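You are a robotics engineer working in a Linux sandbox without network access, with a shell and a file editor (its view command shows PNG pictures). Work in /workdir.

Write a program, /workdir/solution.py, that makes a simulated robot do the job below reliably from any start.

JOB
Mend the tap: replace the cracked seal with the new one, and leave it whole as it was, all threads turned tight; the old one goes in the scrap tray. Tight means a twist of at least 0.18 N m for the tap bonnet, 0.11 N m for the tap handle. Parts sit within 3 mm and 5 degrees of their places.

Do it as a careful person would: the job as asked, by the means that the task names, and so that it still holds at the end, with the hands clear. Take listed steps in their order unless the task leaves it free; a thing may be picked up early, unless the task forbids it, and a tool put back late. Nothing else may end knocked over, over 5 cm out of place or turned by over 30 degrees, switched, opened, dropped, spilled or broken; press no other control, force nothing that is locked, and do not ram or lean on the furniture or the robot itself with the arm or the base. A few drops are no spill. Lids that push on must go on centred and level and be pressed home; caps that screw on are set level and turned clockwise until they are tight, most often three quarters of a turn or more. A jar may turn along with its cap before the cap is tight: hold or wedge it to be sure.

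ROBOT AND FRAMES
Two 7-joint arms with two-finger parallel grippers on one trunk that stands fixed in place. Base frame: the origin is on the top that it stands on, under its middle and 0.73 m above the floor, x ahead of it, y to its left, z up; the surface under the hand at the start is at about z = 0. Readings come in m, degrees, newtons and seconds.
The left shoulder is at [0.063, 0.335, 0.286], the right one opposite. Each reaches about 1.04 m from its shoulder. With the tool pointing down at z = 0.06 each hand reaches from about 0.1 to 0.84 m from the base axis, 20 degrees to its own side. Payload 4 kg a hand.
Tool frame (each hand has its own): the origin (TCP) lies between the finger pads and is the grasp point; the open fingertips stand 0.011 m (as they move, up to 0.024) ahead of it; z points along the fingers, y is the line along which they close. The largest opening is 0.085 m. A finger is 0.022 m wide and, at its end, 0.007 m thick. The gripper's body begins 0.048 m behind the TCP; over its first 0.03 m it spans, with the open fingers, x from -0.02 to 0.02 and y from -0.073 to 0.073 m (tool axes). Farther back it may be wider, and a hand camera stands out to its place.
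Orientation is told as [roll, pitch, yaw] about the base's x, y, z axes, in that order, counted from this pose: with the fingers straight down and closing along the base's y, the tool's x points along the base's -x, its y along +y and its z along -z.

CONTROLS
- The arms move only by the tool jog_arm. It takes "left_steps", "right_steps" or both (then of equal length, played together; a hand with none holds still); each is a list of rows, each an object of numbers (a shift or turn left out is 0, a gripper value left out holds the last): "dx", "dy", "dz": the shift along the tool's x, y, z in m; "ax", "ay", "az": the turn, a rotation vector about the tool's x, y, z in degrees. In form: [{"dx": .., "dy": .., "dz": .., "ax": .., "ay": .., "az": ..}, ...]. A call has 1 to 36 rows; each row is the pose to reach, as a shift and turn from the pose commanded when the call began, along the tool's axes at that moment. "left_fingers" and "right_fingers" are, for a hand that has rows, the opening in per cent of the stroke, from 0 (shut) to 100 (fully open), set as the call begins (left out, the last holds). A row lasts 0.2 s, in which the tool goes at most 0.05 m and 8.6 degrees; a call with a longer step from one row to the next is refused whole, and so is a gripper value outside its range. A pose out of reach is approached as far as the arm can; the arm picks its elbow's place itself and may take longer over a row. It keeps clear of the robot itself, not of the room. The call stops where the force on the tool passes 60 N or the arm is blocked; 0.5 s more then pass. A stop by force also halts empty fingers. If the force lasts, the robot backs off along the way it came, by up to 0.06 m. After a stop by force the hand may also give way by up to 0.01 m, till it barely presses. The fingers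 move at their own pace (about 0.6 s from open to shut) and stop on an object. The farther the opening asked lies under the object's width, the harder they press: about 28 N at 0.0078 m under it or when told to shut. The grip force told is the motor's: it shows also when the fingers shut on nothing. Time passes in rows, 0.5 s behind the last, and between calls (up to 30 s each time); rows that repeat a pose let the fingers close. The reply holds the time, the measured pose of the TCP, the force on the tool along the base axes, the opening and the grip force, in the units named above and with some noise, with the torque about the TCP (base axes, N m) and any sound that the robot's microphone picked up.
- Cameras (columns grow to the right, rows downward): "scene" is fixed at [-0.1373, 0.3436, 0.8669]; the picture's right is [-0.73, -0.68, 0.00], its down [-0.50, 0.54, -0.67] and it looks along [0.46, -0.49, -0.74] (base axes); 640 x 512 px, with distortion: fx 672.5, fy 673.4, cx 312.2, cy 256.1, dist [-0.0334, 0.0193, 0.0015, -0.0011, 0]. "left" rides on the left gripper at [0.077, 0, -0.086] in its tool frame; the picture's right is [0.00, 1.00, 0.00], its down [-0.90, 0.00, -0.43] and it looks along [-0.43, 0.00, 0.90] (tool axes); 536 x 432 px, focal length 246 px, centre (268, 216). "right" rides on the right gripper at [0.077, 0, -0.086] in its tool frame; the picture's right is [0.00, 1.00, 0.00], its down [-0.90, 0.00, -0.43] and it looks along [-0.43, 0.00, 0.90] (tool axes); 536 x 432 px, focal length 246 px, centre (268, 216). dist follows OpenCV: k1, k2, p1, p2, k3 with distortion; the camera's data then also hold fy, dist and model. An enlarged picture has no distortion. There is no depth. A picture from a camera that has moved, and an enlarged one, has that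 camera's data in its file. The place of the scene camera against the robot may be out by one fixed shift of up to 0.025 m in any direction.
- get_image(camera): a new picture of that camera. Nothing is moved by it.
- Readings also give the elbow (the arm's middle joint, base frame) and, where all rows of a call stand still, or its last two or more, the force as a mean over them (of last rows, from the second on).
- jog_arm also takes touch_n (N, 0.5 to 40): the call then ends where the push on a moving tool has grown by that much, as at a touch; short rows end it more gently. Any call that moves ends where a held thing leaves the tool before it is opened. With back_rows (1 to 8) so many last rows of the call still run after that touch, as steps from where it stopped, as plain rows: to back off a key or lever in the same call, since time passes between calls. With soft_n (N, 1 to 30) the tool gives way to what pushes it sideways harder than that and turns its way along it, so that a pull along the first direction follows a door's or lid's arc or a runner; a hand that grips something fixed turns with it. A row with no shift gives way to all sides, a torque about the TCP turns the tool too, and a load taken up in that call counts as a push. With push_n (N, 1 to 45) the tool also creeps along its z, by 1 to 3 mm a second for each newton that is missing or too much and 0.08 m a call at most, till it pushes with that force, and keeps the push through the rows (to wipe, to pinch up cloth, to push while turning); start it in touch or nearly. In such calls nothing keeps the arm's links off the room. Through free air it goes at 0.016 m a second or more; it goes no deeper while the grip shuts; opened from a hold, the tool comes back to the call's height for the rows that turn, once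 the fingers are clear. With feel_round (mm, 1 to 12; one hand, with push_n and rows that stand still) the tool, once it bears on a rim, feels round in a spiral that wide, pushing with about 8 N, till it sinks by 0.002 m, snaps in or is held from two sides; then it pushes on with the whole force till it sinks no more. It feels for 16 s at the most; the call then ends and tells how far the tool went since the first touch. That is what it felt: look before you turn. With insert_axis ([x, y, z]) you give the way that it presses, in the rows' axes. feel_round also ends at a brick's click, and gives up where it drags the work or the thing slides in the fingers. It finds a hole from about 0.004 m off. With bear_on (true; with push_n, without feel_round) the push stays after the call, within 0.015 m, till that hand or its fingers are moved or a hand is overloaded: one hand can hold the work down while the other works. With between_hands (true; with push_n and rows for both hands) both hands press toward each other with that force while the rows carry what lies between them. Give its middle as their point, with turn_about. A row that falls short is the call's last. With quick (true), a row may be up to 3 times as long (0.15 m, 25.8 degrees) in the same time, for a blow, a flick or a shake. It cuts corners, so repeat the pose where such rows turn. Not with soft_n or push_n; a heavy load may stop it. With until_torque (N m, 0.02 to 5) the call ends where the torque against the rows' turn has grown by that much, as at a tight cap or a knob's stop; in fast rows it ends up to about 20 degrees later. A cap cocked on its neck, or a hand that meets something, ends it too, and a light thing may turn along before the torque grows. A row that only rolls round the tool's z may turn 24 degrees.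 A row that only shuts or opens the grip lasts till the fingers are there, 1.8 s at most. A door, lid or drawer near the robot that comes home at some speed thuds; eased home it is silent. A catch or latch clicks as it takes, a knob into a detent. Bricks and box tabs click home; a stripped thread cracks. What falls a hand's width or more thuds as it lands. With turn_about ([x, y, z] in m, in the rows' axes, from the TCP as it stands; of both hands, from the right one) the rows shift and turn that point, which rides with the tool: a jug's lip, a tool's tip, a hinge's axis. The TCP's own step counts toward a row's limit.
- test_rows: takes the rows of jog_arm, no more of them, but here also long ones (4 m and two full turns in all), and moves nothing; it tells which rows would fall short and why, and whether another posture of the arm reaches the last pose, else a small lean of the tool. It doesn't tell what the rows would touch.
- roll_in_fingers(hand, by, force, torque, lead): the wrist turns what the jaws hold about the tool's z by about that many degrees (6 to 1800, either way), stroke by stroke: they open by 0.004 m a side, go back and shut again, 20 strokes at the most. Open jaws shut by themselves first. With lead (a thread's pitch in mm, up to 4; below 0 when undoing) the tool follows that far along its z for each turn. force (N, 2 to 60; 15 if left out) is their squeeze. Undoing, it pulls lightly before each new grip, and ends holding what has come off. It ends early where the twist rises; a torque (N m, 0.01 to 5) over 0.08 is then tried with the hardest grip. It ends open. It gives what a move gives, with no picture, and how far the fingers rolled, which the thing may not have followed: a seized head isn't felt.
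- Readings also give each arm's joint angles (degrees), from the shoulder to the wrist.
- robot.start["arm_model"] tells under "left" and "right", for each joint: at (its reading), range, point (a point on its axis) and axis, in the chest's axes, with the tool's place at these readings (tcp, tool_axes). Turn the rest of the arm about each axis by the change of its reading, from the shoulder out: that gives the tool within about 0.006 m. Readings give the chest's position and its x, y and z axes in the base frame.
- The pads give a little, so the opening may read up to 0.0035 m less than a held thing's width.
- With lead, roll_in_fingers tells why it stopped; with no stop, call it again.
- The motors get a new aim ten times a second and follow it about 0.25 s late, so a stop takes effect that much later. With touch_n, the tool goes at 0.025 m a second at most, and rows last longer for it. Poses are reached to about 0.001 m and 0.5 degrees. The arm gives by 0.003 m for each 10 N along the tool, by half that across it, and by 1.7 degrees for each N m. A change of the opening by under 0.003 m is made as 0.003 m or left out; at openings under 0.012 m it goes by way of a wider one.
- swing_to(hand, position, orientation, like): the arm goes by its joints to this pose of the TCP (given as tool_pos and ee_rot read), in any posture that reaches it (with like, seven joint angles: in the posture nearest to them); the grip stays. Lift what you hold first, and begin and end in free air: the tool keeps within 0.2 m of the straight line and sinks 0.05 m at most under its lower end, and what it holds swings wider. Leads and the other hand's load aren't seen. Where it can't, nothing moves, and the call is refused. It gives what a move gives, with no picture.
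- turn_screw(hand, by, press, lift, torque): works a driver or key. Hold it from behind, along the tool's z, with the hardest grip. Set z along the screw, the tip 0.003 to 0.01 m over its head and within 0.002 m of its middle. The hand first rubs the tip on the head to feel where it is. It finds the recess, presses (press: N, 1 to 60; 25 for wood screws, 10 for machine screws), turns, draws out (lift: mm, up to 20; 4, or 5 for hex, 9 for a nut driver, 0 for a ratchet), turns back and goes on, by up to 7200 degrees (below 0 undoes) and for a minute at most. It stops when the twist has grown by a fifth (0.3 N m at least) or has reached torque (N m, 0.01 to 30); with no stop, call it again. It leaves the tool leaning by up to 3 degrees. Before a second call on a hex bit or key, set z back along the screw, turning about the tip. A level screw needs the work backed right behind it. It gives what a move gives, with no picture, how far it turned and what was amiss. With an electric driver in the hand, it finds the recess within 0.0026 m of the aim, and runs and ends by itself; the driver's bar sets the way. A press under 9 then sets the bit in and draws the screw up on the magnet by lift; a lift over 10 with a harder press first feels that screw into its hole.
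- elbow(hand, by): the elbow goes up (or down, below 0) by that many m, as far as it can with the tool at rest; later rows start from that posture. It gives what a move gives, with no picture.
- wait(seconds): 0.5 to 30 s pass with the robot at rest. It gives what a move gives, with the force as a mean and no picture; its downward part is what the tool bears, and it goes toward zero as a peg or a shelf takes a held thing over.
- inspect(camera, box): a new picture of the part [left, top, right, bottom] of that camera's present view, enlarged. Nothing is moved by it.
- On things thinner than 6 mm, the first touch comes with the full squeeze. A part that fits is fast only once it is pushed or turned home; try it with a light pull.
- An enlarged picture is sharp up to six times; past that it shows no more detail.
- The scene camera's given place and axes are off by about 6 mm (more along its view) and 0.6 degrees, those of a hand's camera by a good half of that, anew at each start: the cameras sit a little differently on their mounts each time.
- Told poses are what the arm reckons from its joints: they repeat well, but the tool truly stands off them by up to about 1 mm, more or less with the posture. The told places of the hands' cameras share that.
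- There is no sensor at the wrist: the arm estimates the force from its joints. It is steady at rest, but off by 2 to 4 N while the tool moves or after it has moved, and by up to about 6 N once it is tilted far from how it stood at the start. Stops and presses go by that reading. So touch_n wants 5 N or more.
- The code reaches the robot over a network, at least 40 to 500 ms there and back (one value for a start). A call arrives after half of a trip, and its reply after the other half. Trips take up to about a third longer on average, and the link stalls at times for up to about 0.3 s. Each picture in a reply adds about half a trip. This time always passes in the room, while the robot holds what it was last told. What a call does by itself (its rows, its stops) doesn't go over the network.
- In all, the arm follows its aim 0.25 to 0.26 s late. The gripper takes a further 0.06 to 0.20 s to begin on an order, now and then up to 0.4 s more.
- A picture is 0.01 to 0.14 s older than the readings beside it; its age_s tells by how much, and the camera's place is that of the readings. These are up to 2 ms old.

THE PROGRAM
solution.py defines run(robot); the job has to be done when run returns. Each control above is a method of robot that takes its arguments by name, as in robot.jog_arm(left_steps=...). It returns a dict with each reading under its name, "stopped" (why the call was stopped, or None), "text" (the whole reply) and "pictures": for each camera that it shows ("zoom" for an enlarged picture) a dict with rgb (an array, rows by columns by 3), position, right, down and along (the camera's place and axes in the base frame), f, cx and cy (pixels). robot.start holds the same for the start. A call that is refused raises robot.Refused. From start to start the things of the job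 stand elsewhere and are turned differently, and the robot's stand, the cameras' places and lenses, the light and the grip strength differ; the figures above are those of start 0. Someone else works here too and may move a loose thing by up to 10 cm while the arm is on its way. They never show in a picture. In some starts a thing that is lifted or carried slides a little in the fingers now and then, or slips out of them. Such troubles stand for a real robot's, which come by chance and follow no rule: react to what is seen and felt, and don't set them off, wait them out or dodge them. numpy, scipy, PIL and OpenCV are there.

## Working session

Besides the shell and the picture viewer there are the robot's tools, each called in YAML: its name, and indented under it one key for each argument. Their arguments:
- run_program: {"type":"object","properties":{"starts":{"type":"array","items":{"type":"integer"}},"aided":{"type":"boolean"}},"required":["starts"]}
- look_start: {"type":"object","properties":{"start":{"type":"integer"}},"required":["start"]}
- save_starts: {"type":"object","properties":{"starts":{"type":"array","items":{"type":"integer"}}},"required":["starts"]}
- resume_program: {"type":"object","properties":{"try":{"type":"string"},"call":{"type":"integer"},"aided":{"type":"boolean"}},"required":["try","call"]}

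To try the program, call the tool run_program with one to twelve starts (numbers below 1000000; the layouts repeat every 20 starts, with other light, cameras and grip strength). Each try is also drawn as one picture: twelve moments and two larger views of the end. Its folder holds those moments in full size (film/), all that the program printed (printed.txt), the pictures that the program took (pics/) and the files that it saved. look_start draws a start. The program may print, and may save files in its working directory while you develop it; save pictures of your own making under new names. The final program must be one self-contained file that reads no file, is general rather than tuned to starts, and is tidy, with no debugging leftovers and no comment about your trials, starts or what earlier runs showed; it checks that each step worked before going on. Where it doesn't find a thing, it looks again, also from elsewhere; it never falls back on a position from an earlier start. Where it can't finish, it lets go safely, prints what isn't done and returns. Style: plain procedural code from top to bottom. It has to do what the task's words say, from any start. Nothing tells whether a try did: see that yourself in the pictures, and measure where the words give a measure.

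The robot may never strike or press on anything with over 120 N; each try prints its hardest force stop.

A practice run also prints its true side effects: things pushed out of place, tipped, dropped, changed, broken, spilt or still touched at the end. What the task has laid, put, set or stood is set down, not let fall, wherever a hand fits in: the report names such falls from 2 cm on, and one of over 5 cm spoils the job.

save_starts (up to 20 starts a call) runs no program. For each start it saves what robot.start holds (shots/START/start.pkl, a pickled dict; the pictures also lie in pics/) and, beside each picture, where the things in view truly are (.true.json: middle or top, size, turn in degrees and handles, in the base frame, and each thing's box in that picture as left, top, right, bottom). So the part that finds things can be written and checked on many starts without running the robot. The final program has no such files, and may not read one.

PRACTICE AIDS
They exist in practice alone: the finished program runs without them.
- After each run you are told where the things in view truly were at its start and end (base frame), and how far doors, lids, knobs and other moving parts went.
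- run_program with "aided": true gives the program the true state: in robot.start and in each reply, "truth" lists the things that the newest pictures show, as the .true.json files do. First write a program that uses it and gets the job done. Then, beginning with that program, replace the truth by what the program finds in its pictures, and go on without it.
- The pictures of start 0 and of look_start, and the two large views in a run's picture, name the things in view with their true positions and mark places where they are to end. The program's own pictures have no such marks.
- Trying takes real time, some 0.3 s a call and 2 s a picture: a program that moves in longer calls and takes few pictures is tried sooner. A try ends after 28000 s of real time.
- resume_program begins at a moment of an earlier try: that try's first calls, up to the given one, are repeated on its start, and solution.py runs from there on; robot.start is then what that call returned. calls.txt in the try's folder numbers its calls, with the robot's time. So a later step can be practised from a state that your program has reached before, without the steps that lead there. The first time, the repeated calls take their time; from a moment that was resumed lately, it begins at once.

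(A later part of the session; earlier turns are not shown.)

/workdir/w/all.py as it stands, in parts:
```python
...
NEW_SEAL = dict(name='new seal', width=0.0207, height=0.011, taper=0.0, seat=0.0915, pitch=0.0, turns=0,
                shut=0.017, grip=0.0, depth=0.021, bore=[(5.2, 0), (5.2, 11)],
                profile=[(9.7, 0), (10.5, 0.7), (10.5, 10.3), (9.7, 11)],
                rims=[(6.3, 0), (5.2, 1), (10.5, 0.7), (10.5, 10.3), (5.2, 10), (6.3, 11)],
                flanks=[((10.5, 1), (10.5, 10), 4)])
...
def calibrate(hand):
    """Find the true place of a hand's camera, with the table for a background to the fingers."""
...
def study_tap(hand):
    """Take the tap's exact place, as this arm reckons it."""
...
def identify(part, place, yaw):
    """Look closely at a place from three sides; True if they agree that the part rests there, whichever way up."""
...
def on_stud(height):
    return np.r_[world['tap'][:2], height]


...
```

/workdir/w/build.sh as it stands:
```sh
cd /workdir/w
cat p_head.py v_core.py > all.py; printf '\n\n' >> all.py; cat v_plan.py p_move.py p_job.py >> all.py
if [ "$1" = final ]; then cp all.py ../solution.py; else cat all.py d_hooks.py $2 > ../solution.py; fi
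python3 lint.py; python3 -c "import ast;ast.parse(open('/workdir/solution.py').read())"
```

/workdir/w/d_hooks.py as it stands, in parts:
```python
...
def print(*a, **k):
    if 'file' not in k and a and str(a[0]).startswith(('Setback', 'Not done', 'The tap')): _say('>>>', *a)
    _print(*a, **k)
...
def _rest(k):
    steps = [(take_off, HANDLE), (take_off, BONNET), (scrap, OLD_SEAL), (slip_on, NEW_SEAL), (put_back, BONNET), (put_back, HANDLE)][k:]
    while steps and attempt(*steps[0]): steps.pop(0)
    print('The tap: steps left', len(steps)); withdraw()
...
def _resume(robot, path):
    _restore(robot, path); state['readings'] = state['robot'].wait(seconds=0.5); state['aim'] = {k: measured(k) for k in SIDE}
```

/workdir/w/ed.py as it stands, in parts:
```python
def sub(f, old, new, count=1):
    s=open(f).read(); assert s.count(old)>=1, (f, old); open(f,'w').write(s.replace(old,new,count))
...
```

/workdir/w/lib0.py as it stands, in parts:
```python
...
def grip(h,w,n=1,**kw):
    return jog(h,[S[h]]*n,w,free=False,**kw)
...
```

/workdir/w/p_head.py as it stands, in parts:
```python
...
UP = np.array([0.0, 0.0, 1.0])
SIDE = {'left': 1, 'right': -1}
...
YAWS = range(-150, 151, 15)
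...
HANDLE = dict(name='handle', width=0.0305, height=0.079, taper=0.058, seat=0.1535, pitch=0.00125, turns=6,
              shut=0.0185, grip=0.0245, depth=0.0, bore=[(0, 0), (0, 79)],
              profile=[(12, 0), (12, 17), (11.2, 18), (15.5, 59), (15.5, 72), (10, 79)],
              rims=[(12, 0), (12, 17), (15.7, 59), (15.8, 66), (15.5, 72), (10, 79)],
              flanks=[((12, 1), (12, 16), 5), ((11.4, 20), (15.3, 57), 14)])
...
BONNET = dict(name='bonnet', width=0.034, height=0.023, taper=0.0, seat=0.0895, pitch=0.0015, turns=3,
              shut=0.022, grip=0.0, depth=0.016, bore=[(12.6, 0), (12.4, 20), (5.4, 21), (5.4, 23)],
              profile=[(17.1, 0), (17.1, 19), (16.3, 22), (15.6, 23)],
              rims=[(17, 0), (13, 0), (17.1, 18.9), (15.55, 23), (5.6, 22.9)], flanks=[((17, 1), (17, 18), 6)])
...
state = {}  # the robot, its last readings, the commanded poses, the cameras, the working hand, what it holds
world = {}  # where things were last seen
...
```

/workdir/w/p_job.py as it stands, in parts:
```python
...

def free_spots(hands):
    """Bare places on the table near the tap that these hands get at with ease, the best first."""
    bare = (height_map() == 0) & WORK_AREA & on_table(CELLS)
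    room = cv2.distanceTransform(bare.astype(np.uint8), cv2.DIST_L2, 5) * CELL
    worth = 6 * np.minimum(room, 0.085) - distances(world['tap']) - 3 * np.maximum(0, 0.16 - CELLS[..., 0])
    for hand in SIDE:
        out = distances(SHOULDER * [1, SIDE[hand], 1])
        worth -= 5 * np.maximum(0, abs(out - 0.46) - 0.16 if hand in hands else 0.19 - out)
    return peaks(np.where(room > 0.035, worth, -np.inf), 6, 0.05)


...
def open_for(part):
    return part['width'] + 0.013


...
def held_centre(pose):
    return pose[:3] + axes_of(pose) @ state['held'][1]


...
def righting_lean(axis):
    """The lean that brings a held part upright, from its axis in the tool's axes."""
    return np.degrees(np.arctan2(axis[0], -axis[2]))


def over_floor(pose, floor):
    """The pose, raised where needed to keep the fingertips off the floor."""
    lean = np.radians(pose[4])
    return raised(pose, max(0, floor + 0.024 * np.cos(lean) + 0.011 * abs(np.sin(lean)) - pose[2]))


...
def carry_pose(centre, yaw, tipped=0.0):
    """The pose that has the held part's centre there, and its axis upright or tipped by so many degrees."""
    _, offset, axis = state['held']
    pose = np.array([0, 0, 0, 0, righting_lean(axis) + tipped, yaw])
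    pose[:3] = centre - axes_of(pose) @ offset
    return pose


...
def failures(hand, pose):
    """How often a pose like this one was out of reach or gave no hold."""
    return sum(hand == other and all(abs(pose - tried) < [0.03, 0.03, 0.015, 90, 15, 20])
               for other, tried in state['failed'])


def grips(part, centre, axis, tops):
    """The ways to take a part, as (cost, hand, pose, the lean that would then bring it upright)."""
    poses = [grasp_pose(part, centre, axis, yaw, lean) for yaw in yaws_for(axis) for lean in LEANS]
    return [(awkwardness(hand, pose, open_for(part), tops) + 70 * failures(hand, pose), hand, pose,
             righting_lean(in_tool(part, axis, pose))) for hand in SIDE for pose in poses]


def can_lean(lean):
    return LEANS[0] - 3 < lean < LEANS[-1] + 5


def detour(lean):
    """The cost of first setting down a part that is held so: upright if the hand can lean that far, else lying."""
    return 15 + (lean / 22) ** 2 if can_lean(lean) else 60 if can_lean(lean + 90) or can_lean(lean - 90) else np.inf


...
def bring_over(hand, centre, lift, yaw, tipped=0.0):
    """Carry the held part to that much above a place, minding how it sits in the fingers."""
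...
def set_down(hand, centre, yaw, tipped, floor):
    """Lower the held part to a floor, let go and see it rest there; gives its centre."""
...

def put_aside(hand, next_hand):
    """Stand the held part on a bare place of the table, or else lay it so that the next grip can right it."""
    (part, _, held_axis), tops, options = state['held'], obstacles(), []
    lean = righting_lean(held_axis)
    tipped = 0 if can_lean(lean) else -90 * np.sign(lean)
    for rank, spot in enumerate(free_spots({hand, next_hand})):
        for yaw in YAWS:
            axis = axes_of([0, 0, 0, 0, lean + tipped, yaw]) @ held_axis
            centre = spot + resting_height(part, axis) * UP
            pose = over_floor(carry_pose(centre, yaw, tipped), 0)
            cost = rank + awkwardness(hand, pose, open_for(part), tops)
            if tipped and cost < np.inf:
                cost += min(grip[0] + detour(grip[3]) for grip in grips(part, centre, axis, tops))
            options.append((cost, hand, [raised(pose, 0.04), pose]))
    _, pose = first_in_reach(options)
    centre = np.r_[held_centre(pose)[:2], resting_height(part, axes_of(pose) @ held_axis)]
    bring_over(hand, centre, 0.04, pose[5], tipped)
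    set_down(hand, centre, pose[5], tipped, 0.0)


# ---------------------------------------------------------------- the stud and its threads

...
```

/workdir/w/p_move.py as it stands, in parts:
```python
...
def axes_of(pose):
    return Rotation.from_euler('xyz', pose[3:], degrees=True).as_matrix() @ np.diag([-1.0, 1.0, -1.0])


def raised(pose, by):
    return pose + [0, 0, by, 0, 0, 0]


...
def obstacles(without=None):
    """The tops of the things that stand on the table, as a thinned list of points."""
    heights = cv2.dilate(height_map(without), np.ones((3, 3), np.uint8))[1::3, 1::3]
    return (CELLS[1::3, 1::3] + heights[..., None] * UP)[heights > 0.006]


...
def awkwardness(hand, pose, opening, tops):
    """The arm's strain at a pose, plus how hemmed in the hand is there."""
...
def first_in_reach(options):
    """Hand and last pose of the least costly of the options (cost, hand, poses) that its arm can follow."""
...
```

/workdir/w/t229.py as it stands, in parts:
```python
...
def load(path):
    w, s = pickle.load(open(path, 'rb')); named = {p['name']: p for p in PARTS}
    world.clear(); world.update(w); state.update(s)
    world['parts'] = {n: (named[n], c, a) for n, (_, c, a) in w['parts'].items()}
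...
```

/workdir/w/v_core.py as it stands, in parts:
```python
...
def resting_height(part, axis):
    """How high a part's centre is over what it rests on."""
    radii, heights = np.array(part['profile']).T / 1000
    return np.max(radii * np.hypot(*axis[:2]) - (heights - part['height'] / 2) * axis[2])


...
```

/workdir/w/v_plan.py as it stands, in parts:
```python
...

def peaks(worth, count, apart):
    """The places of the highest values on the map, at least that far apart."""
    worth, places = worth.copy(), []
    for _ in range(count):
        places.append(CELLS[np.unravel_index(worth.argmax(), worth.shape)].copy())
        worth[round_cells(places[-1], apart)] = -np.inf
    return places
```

```bash
cd /workdir/w && grep -n "def put_aside\|def free_spots\|def peaks" p_*.py v_*.py && python3 - <<'E'
from ed import *
import glob
def where(t): return [f for f in ('p_head.py','v_core.py','v_plan.py','p_move.py','p_job.py') if t in open(f).read()][0]
f=where('def put_aside')
s=open(f).read()
a=s.index('def put_aside'); b=s.index('# ---------------------------------------------------------------- the stud and its threads')
new='''def ways_down(hand, next_hand, tipped):
    """Options for setting the held part down, tipped so, on the nearest bare places that have room for the hand."""
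    (part, _, held_axis), tops, options = state['held'], obstacles(), []
    for rank, spot in enumerate(free_spots({hand, next_hand})):
        for yaw in YAWS:
            axis = axes_of(carry_pose(spot, yaw, tipped)) @ held_axis
            centre = spot + resting_height(part, axis) * UP
            pose = over_floor(carry_pose(centre, yaw, tipped), 0)
            cost = rank + awkwardness(hand, pose, open_for(part), tops) + 70 * failures(hand, pose)
            if abs(tipped) == 90 and cost < np.inf:
                cost += min([100] + [grip[0] + detour(grip[3]) for grip in grips(part, centre, axis, tops)])
            options.append((cost, hand, [raised(pose, 0.04), pose]))
        if rank >= 5 and sum(option[0] < 50 for option in options) >= 8:
            break
    return options


def put_aside(hand, next_hand):
    """Stand the held part on the table; or else lay it so that the next grip can right it, or stand it on its head."""
    part, _, held_axis = state['held']
    for tipped in (0, -90, 90, -180, 180):
        options = ways_down(hand, next_hand, tipped) if can_lean(righting_lean(held_axis) + tipped) else []
        if any(option[0] < np.inf for option in options):
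            break
    _, pose = first_in_reach(options)
    centre = np.r_[held_centre(pose)[:2], resting_height(part, axes_of(pose) @ held_axis)]
    bring_over(hand, centre, 0.04, pose[5], tipped)
    set_down(hand, centre, pose[5], tipped, 0.0)


'''
open(f,'w').write(s[:a]+new+s[b:])
sub(where('def free_spots'),"return peaks(np.where(room > 0.035, worth, -np.inf), 6, 0.05)","return peaks(np.where(room > 0.035, worth, -np.inf), 40, 0.05)")
sub(where('def peaks'),"    for _ in range(count):\n        places.append","    while len(places) < count and worth.max() > -np.inf:\n        places.append")
E
sh build.sh; cat > t229c.py <<'E'
exec(open('t229.py').read().split("if __name__")[0])
import glob, os, re
from multiprocessing import Pool
def one(d):
    out=[]
    cks=sorted(glob.glob(d+'/ck_*.pkl'), key=lambda p:int(p.split('ck_')[1][:-4]))
    for part, ck in ((BONNET, cks[-2]), (HANDLE, cks[-1])):
        load(ck); world['parts'].pop(part['name'], None); state['failed']=[]
        row=[]
        for hand in SIDE:
            for rl in (0, 45, 55, -35, 90, 135, 145, -125):
                ax = np.array([np.sin(np.radians(rl)), 0, -np.cos(np.radians(rl))])
                state['held'] = (part, np.array([0, 0, part['depth']]) - part['grip']*ax, ax)
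                t=time.time()
                for tipped in (0, -90, 90, -180, 180):
                    options = ways_down(hand, world['thread hand'], tipped) if can_lean(rl + tipped) else []
                    if any(o[0] < np.inf for o in options): break
                row.append('%s%d:%s%.0f' % (hand[0], rl, {0:'U',90:'L',180:'H'}[abs(tipped)], min([o[0] for o in options]+[np.inf])) + ('(%.0fs)'%(time.time()-t) if time.time()-t>4 else ''))
        out.append('%2d %s '%(int(d.split('start')[1])%20, part['name'][0])+' '.join(row))
    return '\n'.join(out)
ds={}
for d in sorted(glob.glob('../runs/06[789]_start*')): ds[int(d.split('start')[1])%20]=d
with Pool(os.cpu_count()) as p:
    for r in p.imap(one,[ds[k] for k in sorted(ds)]): print(r, flush=True)
E
nproc; time OMP_NUM_THREADS=1 timeout 500 python3 t229c.py
```

```text
p_job.py:151:def free_spots(hands):
p_job.py:377:def put_aside(hand, next_hand):
v_plan.py:180:def peaks(worth, count, apart):
undefined set() unused {None} long [] lines 1624
2
 0 b l0:U0 l45:U7 l55:U21 l-35:U3 l90:L24(6s) l135:L32 l145:L47(12s) l-125:L29(4s) r0:U0 r45:U5 r55:U8 r-35:U3 r90:L24(6s) r135:L29 r145:L34 r-125:L29
 0 h l0:U0 l45:U5 l55:U9 l-35:U3 l90:L24(6s) l135:L30(4s) l145:L40(16s) l-125:L30(5s) r0:U0 r45:U4 r55:U7 r-35:U3 r90:L24(6s) r135:L30(5s) r145:L32 r-125:L29
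 1 b l0:U0 l45:U4 l55:U7 l-35:U6 l90:L27(4s) l135:L39(14s) l145:L41(11s) l-125:L37(11s) r0:U0 r45:U7 r55:U9 r-35:U4 r90:L25(5s) r135:L37 r145:L40 r-125:L35
 1 h l0:U0 l45:U5 l55:U8 l-35:U3 l90:L26(4s) l135:L32 l145:L52(14s) l-125:L42(9s) r0:U0 r45:U5 r55:U8 r-35:U3 r90:L26(6s) r135:L33 r145:L41 r-125:L31(5s)
 2 b l0:U0 l45:U4 l55:U7 l-35:U5 l90:L24(5s) l135:L31(11s) l145:L48(9s) l-125:L30(10s) r0:U0 r45:U6 r55:U9 r-35:U3 r90:L24(6s) r135:L31(9s) r145:L46(5s) r-125:L30(17s)
 2 h l0:U0 l45:U4 l55:U7 l-35:U4 l90:L25(5s) l135:L31(5s) l145:L40(12s) l-125:L29 r0:U0 r45:U5 r55:U12 r-35:U3 r90:L25(6s) r135:L29 r145:L39(7s) r-125:L33(14s)
 3 b l0:U0 l45:U6 l55:U11 l-35:U3 l90:L25(6s) l135:L32 l145:L37(12s) l-125:L29 r0:U0 r45:U5 r55:U8 r-35:U3 r90:L24(6s) r135:L28 r145:L34 r-125:L30
 3 h l0:U0 l45:U5 l55:U7 l-35:U3 l90:L24(5s) l135:L30(4s) l145:L35 l-125:L29 r0:U0 r45:U4 r55:U7 r-35:U3 r90:L24(6s) r135:L29(4s) r145:L33 r-125:L29
 4 b l0:U0 l45:U5 l55:U7 l-35:U7 l90:L30(5s) l135:L34(16s) l145:L36(12s) l-125:L33 r0:U0 r45:U4 r55:U7 r-35:U4 r90:L25(5s) r135:L34 r145:L48(4s) r-125:L33
 4 h l0:U0 l45:U4 l55:U7 l-35:U3 l90:L28(4s) l135:L36(5s) l145:L39(13s) l-125:L28 r0:U0 r45:U5 r55:U7 r-35:U3 r90:L24(5s) r135:L30 r145:L32 r-125:L28
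 5 b l0:U0 l45:U5 l55:U7 l-35:U4 l90:L25(4s) l135:L33 l145:L36 l-125:L28 r0:U0 r45:U4 r55:U6 r-35:U3 r90:L24(5s) r135:L28 r145:L32 r-125:L28
 5 h l0:U0 l45:U5 l55:U7 l-35:U3 l90:L24(4s) l135:L30 l145:L33 l-125:L28 r0:U0 r45:U4 r55:U7 r-35:U3 r90:L24(4s) r135:L29 r145:L31 r-125:L27
 6 b l0:U0 l45:U6 l55:U9 l-35:U3 l90:L25(5s) l135:L32 l145:L44(9s) l-125:L39(8s) r0:U0 r45:U6 r55:U9 r-35:U3 r90:L24(5s) r135:L37 r145:L45(6s) r-125:L30
 6 h l0:U0 l45:U5 l55:U7 l-35:U3 l90:L25(5s) l135:L31 l145:L37 l-125:L32(4s) r0:U0 r45:U4 r55:U7 r-35:U3 r90:L24(5s) r135:L29 r145:L32 r-125:L28
 7 b l0:U0 l45:U5 l55:U8 l-35:U4 l90:L25(5s) l135:L32(14s) l145:L37(11s) l-125:L33 r0:U0 r45:U5 r55:U10 r-35:U4 r90:L26(6s) r135:L39 r145:L42 r-125:L35
 7 h l0:U0 l45:U4 l55:U7 l-35:U3 l90:L25(4s) l135:L36(5s) l145:L40(14s) l-125:L29 r0:U0 r45:U4 r55:U7 r-35:U4 r90:L26(6s) r135:L31 r145:L43(7s) r-125:L29(5s)
 8 b l0:U0 l45:U4 l55:U7 l-35:U4 l90:L26(5s) l135:L34 l145:L36 l-125:L30 r0:U0 r45:U4 r55:U6 r-35:U4 r90:L25(5s) r135:L35 r145:L49 r-125:L31
 8 h l0:U0 l45:U4 l55:U7 l-35:U3 l90:L26(4s) l135:L35(4s) l145:L37(5s) l-125:L28 r0:U0 r45:U4 r55:U6 r-35:U3 r90:L24(5s) r135:L28 r145:L30 r-125:L26
 9 b l0:U0 l45:U4 l55:U7 l-35:U6 l90:L28(6s) l135:L35(8s) l145:L37(9s) l-125:L33 r0:U0 r45:U10 r55:U16 r-35:U4 r90:L25(6s) r135:L42(5s) r145:L58 r-125:L40(11s)
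 9 h l0:U0 l45:U4 l55:U7 l-35:U5 l90:L28(6s) l135:L42(16s) l145:L50(13s) l-125:L30 r0:U0 r45:U4 r55:U6 r-35:U3 r90:L24(5s) r135:L33 r145:L38(5s) r-125:L31
10 b l0:U0 l45:U5 l55:U7 l-35:U4 l90:L25(4s) l135:L32 l145:L35 l-125:L28 r0:U0 r45:U4 r55:U6 r-35:U3 r90:L24(5s) r135:L28 r145:L32 r-125:L28
10 h l0:U0 l45:U5 l55:U7 l-35:U3 l90:L24(4s) l135:L30 l145:L33 l-125:L28 r0:U0 r45:U4 r55:U7 r-35:U3 r90:L24(5s) r135:L29 r145:L31 r-125:L27
real	8m20.013s
user	0m0.290s
sys	0m0.041s
```

```bash
cd /workdir/w && python3 - <<'E'
import json, numpy as np
j=json.load(open('../runs/071_start229/pics/303_zoom.json'))
u,v=1347-1072,205
d=np.array(j['along'])+np.array(j['right'])*(u-j['cx'])/j['f']+np.array(j['down'])*(v-j['cy'])/j['f']
p=np.array(j['position']); q=p+d*(0.018-p[2])/d[2]; print(q)
open('x229.py','w').write(f'''
def run(robot):
    _resume(robot, '/workdir/runs/069_start209/ck_261.pkl')
    state.update(held=None, hand='right', eye={{}}, failed=[], mount={{h: np.zeros(6) for h in SIDE}})
    world['parts']['handle'] = (HANDLE, np.array([0.226, 0.237, 0.04]), UP)
    for hand in SIDE: calibrate(hand)
    parts = dict(world['parts']); study_tap('right'); world['parts'] = parts
    world['parts']['new seal'] = (NEW_SEAL, on_stud(NEW_SEAL['seat']), UP)
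    del world['parts']['bonnet']
    print(identify(BONNET, np.array([{q[0]:.3f}, {q[1]:.3f}, 0]), 0))
    _rest(4)
''')
E
sh build.sh x x229.py
```

```text
[0.41289072 0.11229834 0.018     ]
undefined set() unused {None} long [] lines 1624
```

resume_program:
  try: "071_start229"
  call: 253

```text
start 229: the program ran to its end; ended at 928 s after 259 calls; force stops 0; side effects: none; picture: runs/072_start229/film.png
truly, at the start (base frame, m): new seal middle [0.047, 0.095, 0.006], turned 36.0 degrees; tap bonnet middle [0.17, 0.08, 0.089], turned -90.0 degrees; tap handle middle [0.17, 0.08, 0.154], turned -90.0 degrees; drip scrap top [0.19, -0.242, 0.004], turned -66.0 degrees; leaflet middle [0.409, -0.267, 0.133], turned -88.0 degrees; handle rest middle [0.234, -0.048, 0.017], turned -92.0 degrees; scrap tray middle [0.19, -0.242, 0.013], turned -66.0 degrees
truly, at the end (base frame, m): new seal middle [0.17, 0.08, 0.091], turned 96.0 degrees; tap bonnet middle [0.17, 0.08, 0.089], turned -39.0 degrees; tap handle middle [0.17, 0.08, 0.154], turned -82.0 degrees; cracked seal middle [0.193, -0.241, 0.01], turned -134.0 degrees; drip scrap top [0.191, -0.241, 0.004], turned -66.0 degrees; tap spares carton middle [0.46, 0.5, 0.028], turned -98.0 degrees
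True
The tap: steps left 0
```

```bash
cd /workdir/runs/072_start229 && grep -v "see bonnet" log.txt | sed -n 18,110p | cut -c1-190
```

```text
 514.9 #281 plan right [413.0, 112.0, 130.0] [0.0, 0.0, -120.0] cost 0.8
 514.9 #282   jog r travel 10 [413.8, 112.3, 130.5] [-0.1, 0.0, -120.0] F [-0.5, -0.9, 0.1] Tz 0.13 w 59.9 0.0 el 0.58  
 520.8 #283 STEP ['bonnet']
 520.8 #284 plan right [170.0, 80.0, 106.0] [0.0, 0.0, 30.0] cost 4.5
 520.8 #284 put_on_stud ['bonnet']
 520.8 #284 pick_up ['bonnet']
 520.8 #285 plan right [402.0, 120.0, 28.0] [0.0, -35.0, -30.0] cost 62.7
 520.8 #286   jog r travel 4 [401.7, 119.2, 117.4] [0.2, -3.7, -92.3] F [1.3, 1.2, 0.6] Tz 0.17 w 47.3 0.0 el 0.56  
 528.2 #287   jog r travel 4 [391.3, 126.3, 105.4] [0.2, -7.3, -64.4] F [0.6, -0.3, -0.4] Tz 0.19 w 47.3 0.1 el 0.55  
 529.6 #288   jog r travel 4 [380.2, 132.5, 92.5] [0.1, -11.2, -37.2] F [1.2, 0.2, -1.5] Tz 0.42 w 47.3 0.1 el 0.55  
 530.9 #289   jog r travel 4 [377.0, 134.4, 89.5] [0.1, -28.9, -29.9] F [0.5, 0.5, -2.0] Tz 0.15 w 47.3 0.0 el 0.54  
 532.3 #290   jog r travel 3 [376.9, 134.5, 69.0] [-0.1, -34.8, -29.8] F [-0.1, -0.8, -1.9] Tz 0.47 w 47.3 0.0 el 0.52  
 533.6 #292   jog r reach_rou 2 [377.0, 134.4, 69.9] [-0.1, -34.8, -29.8] F [0.8, 0.0, -3.7] Tz 0.35 w 47.3 0.1 el 0.52  
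 534.8 #293   jog r feel_to 11 [401.4, 118.5, 27.4] [0.1, -35.1, -30.1] F [0.7, 1.2, -1.5] Tz 0.21 w 47.3 0.0 el 0.5  
 537.5 #295   jog r reach_rou 2 [401.8, 119.7, 27.9] [0.1, -35.1, -30.1] F [0.3, 0.2, -2.6] Tz 0.16 w 47.3 0.1 el 0.5  
 538.6 #296   jog r feel_to 1 [400.6, 119.7, 28.9] [0.2, -35.1, -30.1] F [0.0, 0.3, -4.0] Tz 0.09 w 47.3 0.1 el 0.5  
 539.4 #297   jog r set_finge 1 [400.5, 119.6, 29.1] [0.1, -35.0, -30.1] F [0.5, 0.0, -2.3] Tz 0.02 w 34.0 40.3 el 0.5  
 540.4 #298   jog r feel_to 9 [380.8, 132.0, 61.9] [0.2, -35.0, -30.1] F [2.1, 0.3, -6.2] Tz -0.24 w 34.0 41.2 el 0.52  
 542.7 #299 held bonnet match 0.73 [2.7, -0.1, 18.6] [33.1, -0.1] was [2.4, 0.0, 19.4] [32.9, -0.1] err None 047_held_bonnet
 542.7 #299 put_aside ['right', 'right']
 542.7 #299 peaks [([354.0, 142.0], 0.32), ([370.0, 80.0], 0.31), ([322.0, 216.0], 0.31), ([366.0, 192.0], 0.28), ([400.0, 120.0], 0.28), ([412.0, 170.0], 0.25), ([440.0, 90.0], 0.24), ([452
 542.7 #300 plan right [58.0, 150.0, 26.0] [0.0, 54.8, 15.0] cost 58.8
 542.7 #301   jog r travel 4 [380.7, 132.1, 181.8] [0.0, -29.3, -30.2] F [1.1, 0.1, -3.5] Tz 0.09 w 34.0 40.7 el 0.58  
 547.6 #302   jog r travel 4 [345.5, 133.4, 182.0] [0.2, -9.3, -25.3] F [1.1, 0.2, -2.8] Tz 0.24 w 34.0 41.3 el 0.6  
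 549.0 #303   jog r travel 4 [201.1, 142.1, 181.3] [-0.1, 1.2, -5.2] F [0.5, -0.2, -1.6] Tz 0.21 w 34.0 40.8 el 0.61  
 550.5 #304   jog r travel 4 [58.0, 149.8, 181.5] [0.2, 12.0, 15.0] F [1.2, -1.2, -1.4] Tz 0.19 w 34.0 40.4 el 0.59  
 551.9 #305   jog r travel 4 [58.8, 150.8, 181.6] [-0.1, 40.8, 15.1] F [-0.6, -1.1, 0.0] Tz 0.3 w 34.0 40.7 el 0.5  
 553.2 #306   jog r travel 4 [57.6, 150.2, 104.2] [0.0, 54.5, 15.0] F [-0.2, -0.4, 3.2] Tz 0.18 w 34.0 40.6 el 0.39  
 554.6 #307    elbow right [0.26, -0.02, 0.49] [57.8, 150.5, 103.9] [58.5, 61.4, -15.3, 71.9, -28.8, 84.2, 137.5] 
 557.0 #308   jog r travel 2 [58.0, 150.2, 65.5] [0.0, 54.7, 15.0] F [1.0, -0.8, 0.5] Tz -0.1 w 34.0 41.2 el 0.46  
 557.9 #309 held bonnet match 0.73 [0.7, -0.3, 23.4] [32.7, -0.2] was [2.7, 0.0, 18.6] [33.1, -0.1] err None 048_held_bonnet
 557.9 #310   jog r bring_ove 2 [61.0, 151.4, 69.2] [-0.1, 55.2, 14.9] F [-1.0, 0.5, -1.0] Tz 0.06 w 34.0 40.8 el 0.46  
 559.0 #311 held bonnet match 0.74 [0.9, -0.1, 23.1] [32.5, 0.0] was [0.7, 0.0, 23.4] [32.7, -0.2] err None 049_held_bonnet
 559.0 #312   jog r bring_ove 2 [61.0, 151.3, 69.3] [-0.1, 55.2, 14.9] F [-0.9, 0.5, -1.0] Tz 0.07 w 34.0 40.9 el 0.46  
 560.2 #313   jog r feel_to 15 [60.7, 151.1, 28.4] [-0.1, 55.3, 14.9] F [-0.2, 0.0, 4.3] Tz 0.38 w 34.0 40.5 el 0.43 stopped in row 15 (right hand): the force on the tool changed by as much 
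 563.9 #314   jog r set_finge 1 [60.7, 151.0, 28.3] [-0.2, 55.3, 14.9] F [-0.2, 0.0, 3.9] Tz 0.39 w 47.3 0.0 el 0.43  
 565.0 #315   jog r set_down 3 [60.9, 150.8, 78.4] [-0.2, 55.2, 14.9] F [0.4, 0.6, 1.2] Tz 0.13 w 47.3 0.1 el 0.47  
 566.2 #316 pick_up ['bonnet']
 566.2 #317   jog r travel 4 [61.9, 150.6, 117.9] [-0.1, 41.1, 14.7] F [-0.2, 0.9, -0.1] Tz 0.31 w 47.3 0.1 el 0.55  
 568.3 #318   jog r travel 4 [60.8, 151.4, 118.5] [0.0, 12.2, 15.0] F [0.0, 0.0, 0.0] Tz 0.14 w 47.3 0.0 el 0.62  
 569.7 #319   jog r travel 4 [110.4, 78.7, 194.3] [0.0, 9.2, -13.7] F [-1.1, 0.3, -1.7] Tz 0.16 w 47.3 0.1 el 0.68  
 571.2 #320   jog r travel 4 [160.4, 7.5, 269.0] [-0.1, 6.2, -42.9] F [-0.7, 0.8, -1.5] Tz 0.09 w 47.3 0.2 el 0.7  
 572.6 #321   jog r travel 4 [218.9, -136.0, 306.9] [0.0, 4.6, -56.8] F [-0.5, 0.5, -0.3] Tz 0.22 w 47.3 0.1 el 0.7  
 574.1 #322   jog r travel 4 [276.3, -278.9, 345.4] [-0.2, 3.4, -71.1] F [-1.1, 1.7, -0.4] Tz 0.1 w 47.3 0.1 el 0.69  
 575.6 #323   jog r travel 4 [277.9, -414.3, 383.3] [0.1, 1.4, -85.7] F [0.4, 0.7, -1.4] Tz 0.24 w 47.3 0.1 el 0.67  
 577.1 #324   jog r travel 4 [279.7, -549.3, 421.3] [-0.1, 0.0, -99.9] F [0.0, 1.6, -2.2] Tz 0.07 w 47.3 0.1 el 0.67  
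 578.5 #325   jog r travel 1 [280.9, -549.5, 420.3] [-0.1, -0.2, -99.9] F [0.2, 1.1, -1.9] Tz 0.08 w 47.3 0.1 el 0.67  
 579.3 #326    swing_to right [0.05, -0.33, 0.71] [280.4, -550.2, 419.7] [-35.3, -0.6, 9.7, 86.5, 0.2, 94.0, 125.1] 
 584.5 #327 plan left [35.0, 146.0, 30.0] [0.0, -35.0, 13.5] cost 23.9
 584.5 #328   jog l travel 4 [268.0, 419.4, 358.8] [0.3, -3.0, 82.5] F [0.1, 1.1, -0.5] Tz -0.01 w 46.7 0.0 el 0.69  
 586.3 #329   jog l travel 4 [257.5, 288.1, 296.4] [0.0, -4.9, 65.5] F [1.2, 0.0, -0.2] Tz -0.05 w 46.7 0.0 el 0.69  
 587.8 #330   jog l travel 4 [209.1, 186.3, 235.1] [0.0, -7.7, 48.1] F [2.1, 1.2, 0.1] Tz 0.06 w 46.7 0.1 el 0.7  
 589.1 #331   jog l travel 4 [110.0, 132.6, 169.9] [-0.1, -10.0, 29.9] F [2.5, 0.9, 1.1] Tz 0.04 w 46.7 0.2 el 0.71  
 590.5 #332   jog l travel 4 [7.0, 138.9, 111.4] [-0.2, -17.7, 13.7] F [3.3, 0.2, 0.5] Tz 0.08 w 46.7 0.1 el 0.68  
 591.9 #333   jog l travel 4 [6.8, 139.4, 91.3] [-0.1, -35.0, 13.6] F [1.5, 1.0, 2.2] Tz 0.0 w 46.7 0.0 el 0.63  
 593.3 #334   jog l travel 2 [7.3, 139.5, 70.9] [-0.1, -34.8, 13.5] F [1.1, -0.8, 1.9] Tz 0.19 w 46.7 0.1 el 0.61  
 594.2 #336   jog l reach_rou 2 [6.6, 135.7, 70.3] [-0.1, -35.0, 16.1] F [2.9, 1.8, 1.2] Tz 0.01 w 46.7 0.0 el 0.61  
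 595.4 #337   jog l feel_to 10 [34.1, 143.4, 30.2] [-0.1, -35.1, 16.0] F [0.0, 1.5, 2.2] Tz -0.13 w 46.7 0.0 el 0.58  
 597.9 #339   jog l reach_rou 2 [34.1, 142.9, 30.3] [-0.1, -35.0, 15.0] F [0.4, 0.1, 1.6] Tz -0.07 w 46.7 0.1 el 0.58  
 599.0 #340   jog l feel_to 1 [33.9, 142.7, 30.1] [-0.1, -35.0, 15.0] F [0.5, 0.2, 1.4] Tz -0.09 w 46.7 0.0 el 0.58  
 599.8 #341   jog l set_finge 1 [33.9, 142.7, 30.1] [-0.1, -35.0, 15.0] F [0.3, 0.1, 1.4] Tz -0.09 w 33.5 41.3 el 0.58  
 601.0 #342   jog l feel_to 9 [12.1, 137.2, 63.2] [-0.1, -35.0, 15.1] F [1.8, 1.0, -0.2] Tz -0.04 w 33.5 40.4 el 0.61  
 603.3 #343 held bonnet match 0.79 [0.6, -0.3, 14.9] [46.9, 0.7] was [-0.5, 0.0, 16.1] [46.7, 0.0] err None 053_held_bonnet
 603.3 #343 put_aside ['left', 'right']
 603.3 #343 peaks [([354.0, 142.0], 0.32), ([370.0, 80.0], 0.31), ([334.0, 204.0], 0.3), ([400.0, 120.0], 0.28), ([382.0, 184.0], 0.27), ([440.0, 90.0], 0.24), ([428.0, 162.0], 0.24), ([468.
 603.3 #344 plan left [360.0, 153.0, 23.0] [0.0, 55.0, 60.0] cost 6.6
 603.3 #345   jog l travel 4 [12.1, 137.1, 160.1] [-0.3, -29.5, 14.7] F [1.2, 0.9, -0.8] Tz 0.06 w 33.5 40.2 el 0.68  
 605.9 #346   jog l travel 4 [50.9, 139.0, 159.9] [-0.1, -9.1, 20.0] F [-0.5, 0.0, -1.6] Tz 0.14 w 33.5 40.4 el 0.71  
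 607.3 #347   jog l travel 4 [204.6, 144.7, 158.8] [0.2, 1.4, 39.7] F [0.5, 0.5, -1.3] Tz 0.07 w 33.5 40.6 el 0.71  
 609.5 #348   jog l travel 4 [360.9, 154.0, 160.0] [-0.1, 12.0, 60.5] F [-2.3, 0.1, -0.4] Tz 0.07 w 33.5 40.5 el 0.69  
 611.0 #349   jog l travel 4 [360.5, 154.0, 160.1] [0.0, 40.5, 60.1] F [-1.2, -0.7, -1.8] Tz 0.04 w 33.5 40.7 el 0.65  
 612.5 #350   jog l travel 4 [360.6, 154.2, 93.1] [-0.1, 54.9, 60.1] F [-0.9, -1.8, -1.8] Tz -0.12 w 33.5 40.7 el 0.56  
 613.8 #351   jog l travel 2 [361.2, 153.8, 60.0] [0.0, 55.1, 60.0] F [-2.0, -0.2, -2.2] Tz 0.09 w 33.5 40.7 el 0.54  
 615.5 #352 held bonnet match 0.80 [0.3, -0.2, 15.1] [47.1, 0.6] was [0.6, 0.0, 14.9] [46.9, 0.7] err None 054_held_bonnet
 615.5 #353   jog l bring_ove 2 [360.9, 153.6, 60.5] [0.0, 55.1, 60.0] F [-2.1, -0.1, -2.2] Tz 0.09 w 33.5 40.7 el 0.54  
 616.6 #354   jog l feel_to 15 [361.2, 153.0, 22.4] [0.0, 55.1, 60.0] F [-0.6, -0.5, 2.1] Tz -0.11 w 33.5 41.0 el 0.5 stopped in row 15 (left hand): the force on the tool changed by as much 
 620.3 #355   jog l set_finge 1 [361.2, 153.0, 22.3] [0.0, 55.1, 60.0] F [-0.9, -0.1, 1.6] Tz -0.08 w 47.3 0.1 el 0.5  
 621.2 #356   jog l set_down 3 [360.7, 153.4, 72.5] [0.0, 55.1, 60.0] F [-1.9, 0.1, -1.8] Tz 0.1 w 47.3 0.1 el 0.54  
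 622.4 #357 pick_up ['bonnet']
 622.4 #358   jog l travel 4 [361.4, 153.6, 72.1] [0.1, 26.6, 60.4] F [0.5, -0.8, -0.5] Tz -0.24 w 47.3 0.0 el 0.63  
 624.8 #359   jog l travel 4 [348.8, 210.8, 122.9] [-0.1, 10.7, 65.5] F [1.2, -2.2, -1.8] Tz -0.14 w 47.3 0.0 el 0.68  
 626.2 #360   jog l travel 4 [326.2, 324.3, 221.2] [0.0, 7.1, 77.4] F [-0.4, 0.0, -1.1] Tz 0.0 w 47.3 0.1 el 0.71  
 627.7 #361   jog l travel 4 [302.8, 437.7, 320.7] [-0.1, 3.7, 88.4] F [1.4, -0.9, -1.2] Tz -0.06 w 47.3 0.1 el 0.7  
 629.1 #362   jog l travel 4 [280.0, 550.6, 420.0] [0.0, 0.2, 100.2] F [0.7, -2.1, -1.1] Tz 0.02 w 47.3 0.0 el 0.71  
 630.4 #363   jog l travel 1 [280.3, 550.2, 419.5] [0.0, 0.1, 100.1] F [1.4, -2.1, 0.3] Tz 0.04 w 47.3 0.1 el 0.71  
 631.2 #364 plan right [355.0, 141.0, 28.0] [0.0, 0.0, -30.0] cost 0.2
 631.2 #365   jog r travel 25 [353.8, 141.2, 77.2] [-0.1, 0.1, -30.1] F [1.1, -0.2, -0.8] Tz 0.07 w 47.3 0.1 el 0.55  
 638.9 #367   jog r reach_rou 2 [354.9, 141.4, 77.6] [-0.1, 0.1, -30.1] F [-0.6, 0.3, -1.5] Tz -0.01 w 47.3 0.1 el 0.55  
 640.3 #368   jog r feel_to 10 [355.3, 142.0, 26.9] [-0.1, 0.1, -30.1] F [-0.2, 0.2, 0.3] Tz 0.35 w 47.3 0.1 el 0.52  
 642.8 #370   jog r reach_rou 2 [355.4, 142.0, 27.4] [0.0, 0.1, -30.1] F [-0.2, 0.3, 0.3] Tz 0.35 w 47.3 0.0 el 0.52  
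 644.0 #371   jog r feel_to 1 [355.4, 142.0, 27.3] [0.0, 0.1, -30.1] F [-0.2, 0.3, 0.3] Tz 0.36 w 47.3 0.0 el 0.52  
 644.7 #372   jog r set_finge 1 [355.4, 141.9, 27.3] [-0.1, 0.1, -30.1] F [-0.2, 0.0, -0.1] Tz 0.34 w 33.5 40.3 el 0.52  
 645.9 #373   jog r feel_to 8 [355.6, 141.6, 68.3] [0.0, 0.1, -30.1] F [-0.8, 1.1, -4.0] Tz -0.01 w 33.5 40.4 el 0.54  
```

```bash
ps aux --sort=-%cpu | head -5 | cut -c1-150; cd /workdir/w && sh build.sh final && cp ../solution.py final_v2.py && diff final_v1.py final_v2.py; grep -c "DEV\|pickle" ../solution.py
```

```text
USER       PID %CPU %MEM    VSZ   RSS TTY      STAT START   TIME COMMAND
root     14016  0.6  0.0      0     0 ?        I    02:57   1:54 [kdamond.0]
root         1  0.4  0.3  67260 14532 ?        S<Ll Dec26   6:15 /process_api --firecracker-init --addr 0.0.0.0:2024 --max-ws-buffer-size 32768 --bloc
root        43  0.0  0.0      0     0 ?        SN   Dec26   0:12 [khugepaged]
undefined set() unused {None} long [] lines 1624
511c511
<     for _ in range(count):
---
>     while len(places) < count and worth.max() > -np.inf:
1075c1075
<     return peaks(np.where(room > 0.035, worth, -np.inf), 6, 0.05)
---
>     return peaks(np.where(room > 0.035, worth, -np.inf), 40, 0.05)
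1293,1294c1293,1294
< def put_aside(hand, next_hand):
<     """Stand the held part on a bare place of the table, or else lay it so that the next grip can right it."""
---
> def ways_down(hand, next_hand, tipped):
>     """Options for setting the held part down, tipped so, on the nearest bare places that have room for the hand."""
1296,1297d1295
<     lean = righting_lean(held_axis)
<     tipped = 0 if can_lean(lean) else -90 * np.sign(lean)
1300c1298
<             axis = axes_of([0, 0, 0, 0, lean + tipped, yaw]) @ held_axis
---
>             axis = axes_of(carry_pose(spot, yaw, tipped)) @ held_axis
1303,1305c1301,1303
<             cost = rank + awkwardness(hand, pose, open_for(part), tops)
<             if tipped and cost < np.inf:
<                 cost += min(grip[0] + detour(grip[3]) for grip in grips(part, centre, axis, tops))
---
>             cost = rank + awkwardness(hand, pose, open_for(part), tops) + 70 * failures(hand, pose)
>             if abs(tipped) == 90 and cost < np.inf:
>                 cost += min([100] + [grip[0] + detour(grip[3]) for grip in grips(part, centre, axis, tops)])
1306a1305,1316
>         if rank >= 5 and sum(option[0] < 50 for option in options) >= 8:
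>             break
>     return options
> 
> 
> def put_aside(hand, next_hand):
>     """Stand the held part on the table; or else lay it so that the next grip can right it, or stand it on its head."""
>     part, _, held_axis = state['held']
>     for tipped in (0, -90, 90, -180, 180):
>         options = ways_down(hand, next_hand, tipped) if can_lean(righting_lean(held_axis) + tipped) else []
>         if any(option[0] < np.inf for option in options):
>             break
0
```

run_program:
  starts: [249,362,263,264,245,246,247,328,230,231,232,233]

```text
start 249: the program ran to its end; ended at 713 s after 376 calls; force stops 0; side effects: none; picture: runs/073_start249/film.png
truly, at the start (base frame, m): new seal middle [0.047, 0.095, 0.006], turned 36.0 degrees; tap bonnet middle [0.17, 0.08, 0.089], turned -90.0 degrees; tap handle middle [0.17, 0.08, 0.154], turned -90.0 degrees; drip scrap top [0.19, -0.242, 0.004], turned -66.0 degrees; leaflet middle [0.409, -0.267, 0.133], turned -88.0 degrees; handle rest middle [0.234, -0.048, 0.017], turned -92.0 degrees; scrap tray middle [0.19, -0.242, 0.013], turned -66.0 degrees
truly, at the end (base frame, m): tap bonnet middle [0.17, 0.08, 0.089], turned -111.0 degrees; tap handle middle [0.17, 0.08, 0.154], turned 41.0 degrees; cracked seal middle [0.194, -0.24, 0.01], turned -120.0 degrees; drip scrap top [0.19, -0.242, 0.004], turned -66.0 degrees; tap spares carton middle [0.46, 0.5, 0.028], turned -98.0 degrees
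The tap is mended.

start 362: the program ran to its end; ended at 809 s after 364 calls; force stops 0; side effects: none; picture: runs/073_start362/film.png
truly, at the start (base frame, m): new seal middle [0.249, 0.154, 0.006], turned -32.0 degrees; tap bonnet middle [0.12, -0.02, 0.089], turned -90.0 degrees; tap handle middle [0.12, -0.02, 0.154], turned -90.0 degrees; leaflet middle [0.383, -0.314, 0.133], turned -81.0 degrees
truly, at the end (base frame, m): tap bonnet middle [0.12, -0.02, 0.089], turned 3.0 degrees; tap handle middle [0.12, -0.02, 0.154], turned -90.0 degrees; cracked seal middle [0.181, -0.332, 0.009], turned 76.0 degrees; drip scrap top [0.18, -0.334, 0.004], turned -97.0 degrees; leaflet middle [0.383, -0.314, 0.133], turned -81.0 degrees
The tap is mended.

start 263: the program ran to its end; ended at 680 s after 358 calls; force stops 0; side effects: none; picture: runs/073_start263/film.png
truly, at the start (base frame, m): new seal middle [0.355, 0.266, 0.006], turned 22.0 degrees; tap bonnet middle [0.32, 0.13, 0.089], turned -90.0 degrees; tap handle middle [0.32, 0.13, 0.154], turned -90.0 degrees; drip scrap top [0.354, -0.185, 0.004], turned -91.0 degrees; leaflet middle [0.536, -0.224, 0.133], turned -95.0 degrees; handle rest middle [0.329, -0.018, 0.017], turned -101.0 degrees; scrap tray middle [0.354, -0.185, 0.013], turned -91.0 degrees; tap spares carton middle [0.61, 0.55, 0.028], turned -98.0 degrees
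truly, at the end (base frame, m): tap bonnet middle [0.32, 0.13, 0.089], turned -107.0 degrees; tap handle middle [0.32, 0.13, 0.154], turned -87.0 degrees; cracked seal middle [0.355, -0.185, 0.01], turned -105.0 degrees; drip scrap top [0.354, -0.185, 0.004], turned -91.0 degrees
The tap is mended.

start 264: the program ran to its end; ended at 700 s after 347 calls; force stops 0; side effects: none; picture: runs/073_start264/film.png
truly, at the start (base frame, m): new seal middle [0.178, 0.309, 0.006], turned 58.0 degrees; tap bonnet middle [0.27, 0.08, 0.089], turned -90.0 degrees; tap handle middle [0.27, 0.08, 0.154], turned -90.0 degrees; drip scrap top [0.234, -0.219, 0.004], turned -86.0 degrees; leaflet middle [0.503, -0.262, 0.133], turned -99.0 degrees; handle rest middle [0.248, -0.087, 0.017], turned -94.0 degrees
truly, at the end (base frame, m): tap bonnet middle [0.27, 0.08, 0.089], turned -108.0 degrees; tap handle middle [0.27, 0.08, 0.154], turned -80.0 degrees; cracked seal middle [0.237, -0.219, 0.01], turned -105.0 degrees; drip scrap top [0.234, -0.219, 0.004], turned -86.0 degrees
The tap is mended.

start 245: the program ran to its end; ended at 715 s after 380 calls; force stops 0; side effects: none; picture: runs/073_start245/film.png
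truly, at the start (base frame, m): new seal middle [0.314, 0.225, 0.006], turned 98.0 degrees; tap bonnet middle [0.27, 0.03, 0.089], turned -90.0 degrees; tap handle middle [0.27, 0.03, 0.154], turned -90.0 degrees; drip scrap top [0.27, -0.26, 0.004], turned -102.0 degrees
truly, at the end (base frame, m): new seal middle [0.269, 0.03, 0.091], turned 94.0 degrees; tap bonnet middle [0.27, 0.03, 0.089], turned 6.0 degrees; tap handle middle [0.27, 0.03, 0.154], turned -83.0 degrees; cracked seal middle [0.274, -0.258, 0.01], turned -90.0 degrees; drip scrap top [0.27, -0.26, 0.004], turned -102.0 degrees; leaflet middle [0.504, -0.353, 0.133], turned -94.0 degrees
Setback: the new seal is not where it should be.
The tap is mended.

start 246: the program ran to its end; ended at 738 s after 383 calls; force stops 0; side effects: none; picture: runs/073_start246/film.png
truly, at the start (base frame, m): new seal middle [0.256, 0.282, 0.006], turned 162.0 degrees; tap bonnet middle [0.32, 0.08, 0.089], turned -90.0 degrees; tap handle middle [0.32, 0.08, 0.154], turned -90.0 degrees; drip scrap top [0.28, -0.257, 0.004], turned -82.0 degrees; leaflet middle [0.588, -0.209, 0.133], turned -91.0 degrees; handle rest middle [0.21, -0.053, 0.017], turned -53.0 degrees
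truly, at the end (base frame, m): tap bonnet middle [0.32, 0.08, 0.089], turned -107.0 degrees; tap handle middle [0.32, 0.08, 0.154], turned -62.0 degrees; cracked seal middle [0.283, -0.256, 0.01], turned -105.0 degrees; drip scrap top [0.28, -0.257, 0.004], turned -82.0 degrees
Setback: the handle has slipped out of the fingers.
The tap is mended.

start 247: the program ran to its end; ended at 806 s after 359 calls; force stops 0; side effects: none; picture: runs/073_start247/film.png
truly, at the start (base frame, m): new seal middle [0.19, 0.024, 0.006], turned 89.0 degrees; tap bonnet middle [0.22, 0.13, 0.089], turned -90.0 degrees; tap handle middle [0.22, 0.13, 0.154], turned -90.0 degrees; drip scrap top [0.242, -0.185, 0.004], turned -63.0 degrees; leaflet middle [0.5, -0.232, 0.133], turned -93.0 degrees; handle rest middle [0.3, -0.019, 0.017], turned -110.0 degrees; scrap tray middle [0.242, -0.185, 0.013], turned -63.0 degrees
truly, at the end (base frame, m): tap bonnet middle [0.22, 0.13, 0.089], turned -107.0 degrees; tap handle middle [0.22, 0.13, 0.154], turned -83.0 degrees; cracked seal middle [0.245, -0.187, 0.01], turned -90.0 degrees; drip scrap top [0.242, -0.185, 0.004], turned -63.0 degrees
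The tap is mended.

start 328: the program ran to its end; ended at 686 s after 348 calls; force stops 0; side effects: none; picture: runs/073_start328/film.png
truly, at the start (base frame, m): new seal middle [0.065, 0.219, 0.006], turned -16.0 degrees; tap bonnet middle [0.17, 0.03, 0.089], turned -90.0 degrees; tap handle middle [0.17, 0.03, 0.154], turned -90.0 degrees; leaflet middle [0.419, -0.318, 0.133], turned -99.0 degrees; handle rest middle [0.227, -0.121, 0.017], turned -75.0 degrees
truly, at the end (base frame, m): tap bonnet middle [0.17, 0.03, 0.089], turned 6.0 degrees; tap handle middle [0.17, 0.03, 0.154], turned -80.0 degrees; cracked seal middle [0.08, -0.181, 0.01], turned -105.0 degrees; drip scrap top [0.077, -0.181, 0.004], turned -119.0 degrees; leaflet middle [0.419, -0.318, 0.133], turned -99.0 degrees
The tap is mended.

start 230: the program ran to its end; ended at 668 s after 338 calls; force stops 0; side effects: none; picture: runs/073_start230/film.png
truly, at the start (base frame, m): new seal middle [0.353, 0.289, 0.006], turned -47.0 degrees; tap bonnet middle [0.27, 0.03, 0.089], turned -90.0 degrees; tap handle middle [0.27, 0.03, 0.154], turned -90.0 degrees; drip scrap top [0.282, -0.272, 0.004], turned -61.0 degrees; leaflet middle [0.502, -0.308, 0.133], turned -90.0 degrees; handle rest middle [0.243, -0.113, 0.017], turned -91.0 degrees; scrap tray middle [0.282, -0.272, 0.013], turned -61.0 degrees
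truly, at the end (base frame, m): tap bonnet middle [0.27, 0.03, 0.089], turned 5.0 degrees; tap handle middle [0.27, 0.03, 0.154], turned -83.0 degrees; cracked seal middle [0.282, -0.272, 0.01], turned -90.0 degrees; drip scrap top [0.282, -0.272, 0.004], turned -61.0 degrees
The tap is mended.

start 231: the program ran to its end; ended at 979 s after 461 calls; force stops 0; side effects: none; picture: runs/073_start231/film.png
truly, at the start (base frame, m): new seal middle [0.153, 0.238, 0.006], turned 155.0 degrees; tap bonnet middle [0.27, 0.13, 0.089], turned -90.0 degrees; tap handle middle [0.27, 0.13, 0.154], turned -90.0 degrees; drip scrap top [0.226, -0.207, 0.004], turned -71.0 degrees; leaflet middle [0.521, -0.218, 0.133], turned -73.0 degrees; handle rest middle [0.251, -0.037, 0.017], turned -74.0 degrees
truly, at the end (base frame, m): new seal middle [0.27, 0.13, 0.091], turned -75.0 degrees; tap bonnet middle [0.27, 0.13, 0.089], turned -108.0 degrees; tap handle middle [0.27, 0.13, 0.154], turned -83.0 degrees; cracked seal middle [0.231, -0.208, 0.01], turned -105.0 degrees; drip scrap top [0.226, -0.209, 0.004], turned -71.0 degrees
Setback: the new seal has slipped out of the fingers.
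Setback: the new seal is not between the fingers.
The tap is mended.

start 232: the program ran to its end; ended at 674 s after 349 calls; force stops 0; side effects: none; picture: runs/073_start232/film.png
truly, at the start (base frame, m): new seal middle [0.102, 0.173, 0.006], turned 116.0 degrees; tap bonnet middle [0.17, 0.13, 0.089], turned -90.0 degrees; tap handle middle [0.17, 0.13, 0.154], turned -90.0 degrees; drip scrap top [0.216, -0.16, 0.004], turned -123.0 degrees; leaflet middle [0.455, -0.241, 0.133], turned -82.0 degrees
truly, at the end (base frame, m): tap bonnet middle [0.17, 0.13, 0.089], turned -101.0 degrees; tap handle middle [0.17, 0.13, 0.154], turned -78.0 degrees; cracked seal middle [0.219, -0.16, 0.01], turned -105.0 degrees; drip scrap top [0.216, -0.16, 0.004], turned -123.0 degrees; tap spares carton middle [0.46, 0.55, 0.028], turned -98.0 degrees
The tap is mended.

start 233: the program ran to its end; ended at 844 s after 446 calls; force stops 0; side effects: none; picture: runs/073_start233/film.png
truly, at the start (base frame, m): new seal middle [0.243, 0.218, 0.006], turned -176.0 degrees; tap bonnet middle [0.27, 0.08, 0.089], turned -90.0 degrees; tap handle middle [0.27, 0.08, 0.154], turned -90.0 degrees; drip scrap top [0.245, -0.182, 0.004], turned -96.0 degrees; leaflet middle [0.496, -0.265, 0.133], turned -95.0 degrees
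truly, at the end (base frame, m): new seal middle [0.269, 0.08, 0.091], turned -64.0 degrees; tap bonnet middle [0.27, 0.08, 0.089], turned -127.0 degrees; tap handle middle [0.27, 0.08, 0.154], turned -84.0 degrees; cracked seal middle [0.249, -0.181, 0.01], turned -90.0 degrees; drip scrap top [0.245, -0.182, 0.004], turned -96.0 degrees
Setback: the new seal has slipped out of the fingers.
Setback: the new seal is not where it should be.
Setback: the bonnet is not where it should be.
The tap is mended.
```

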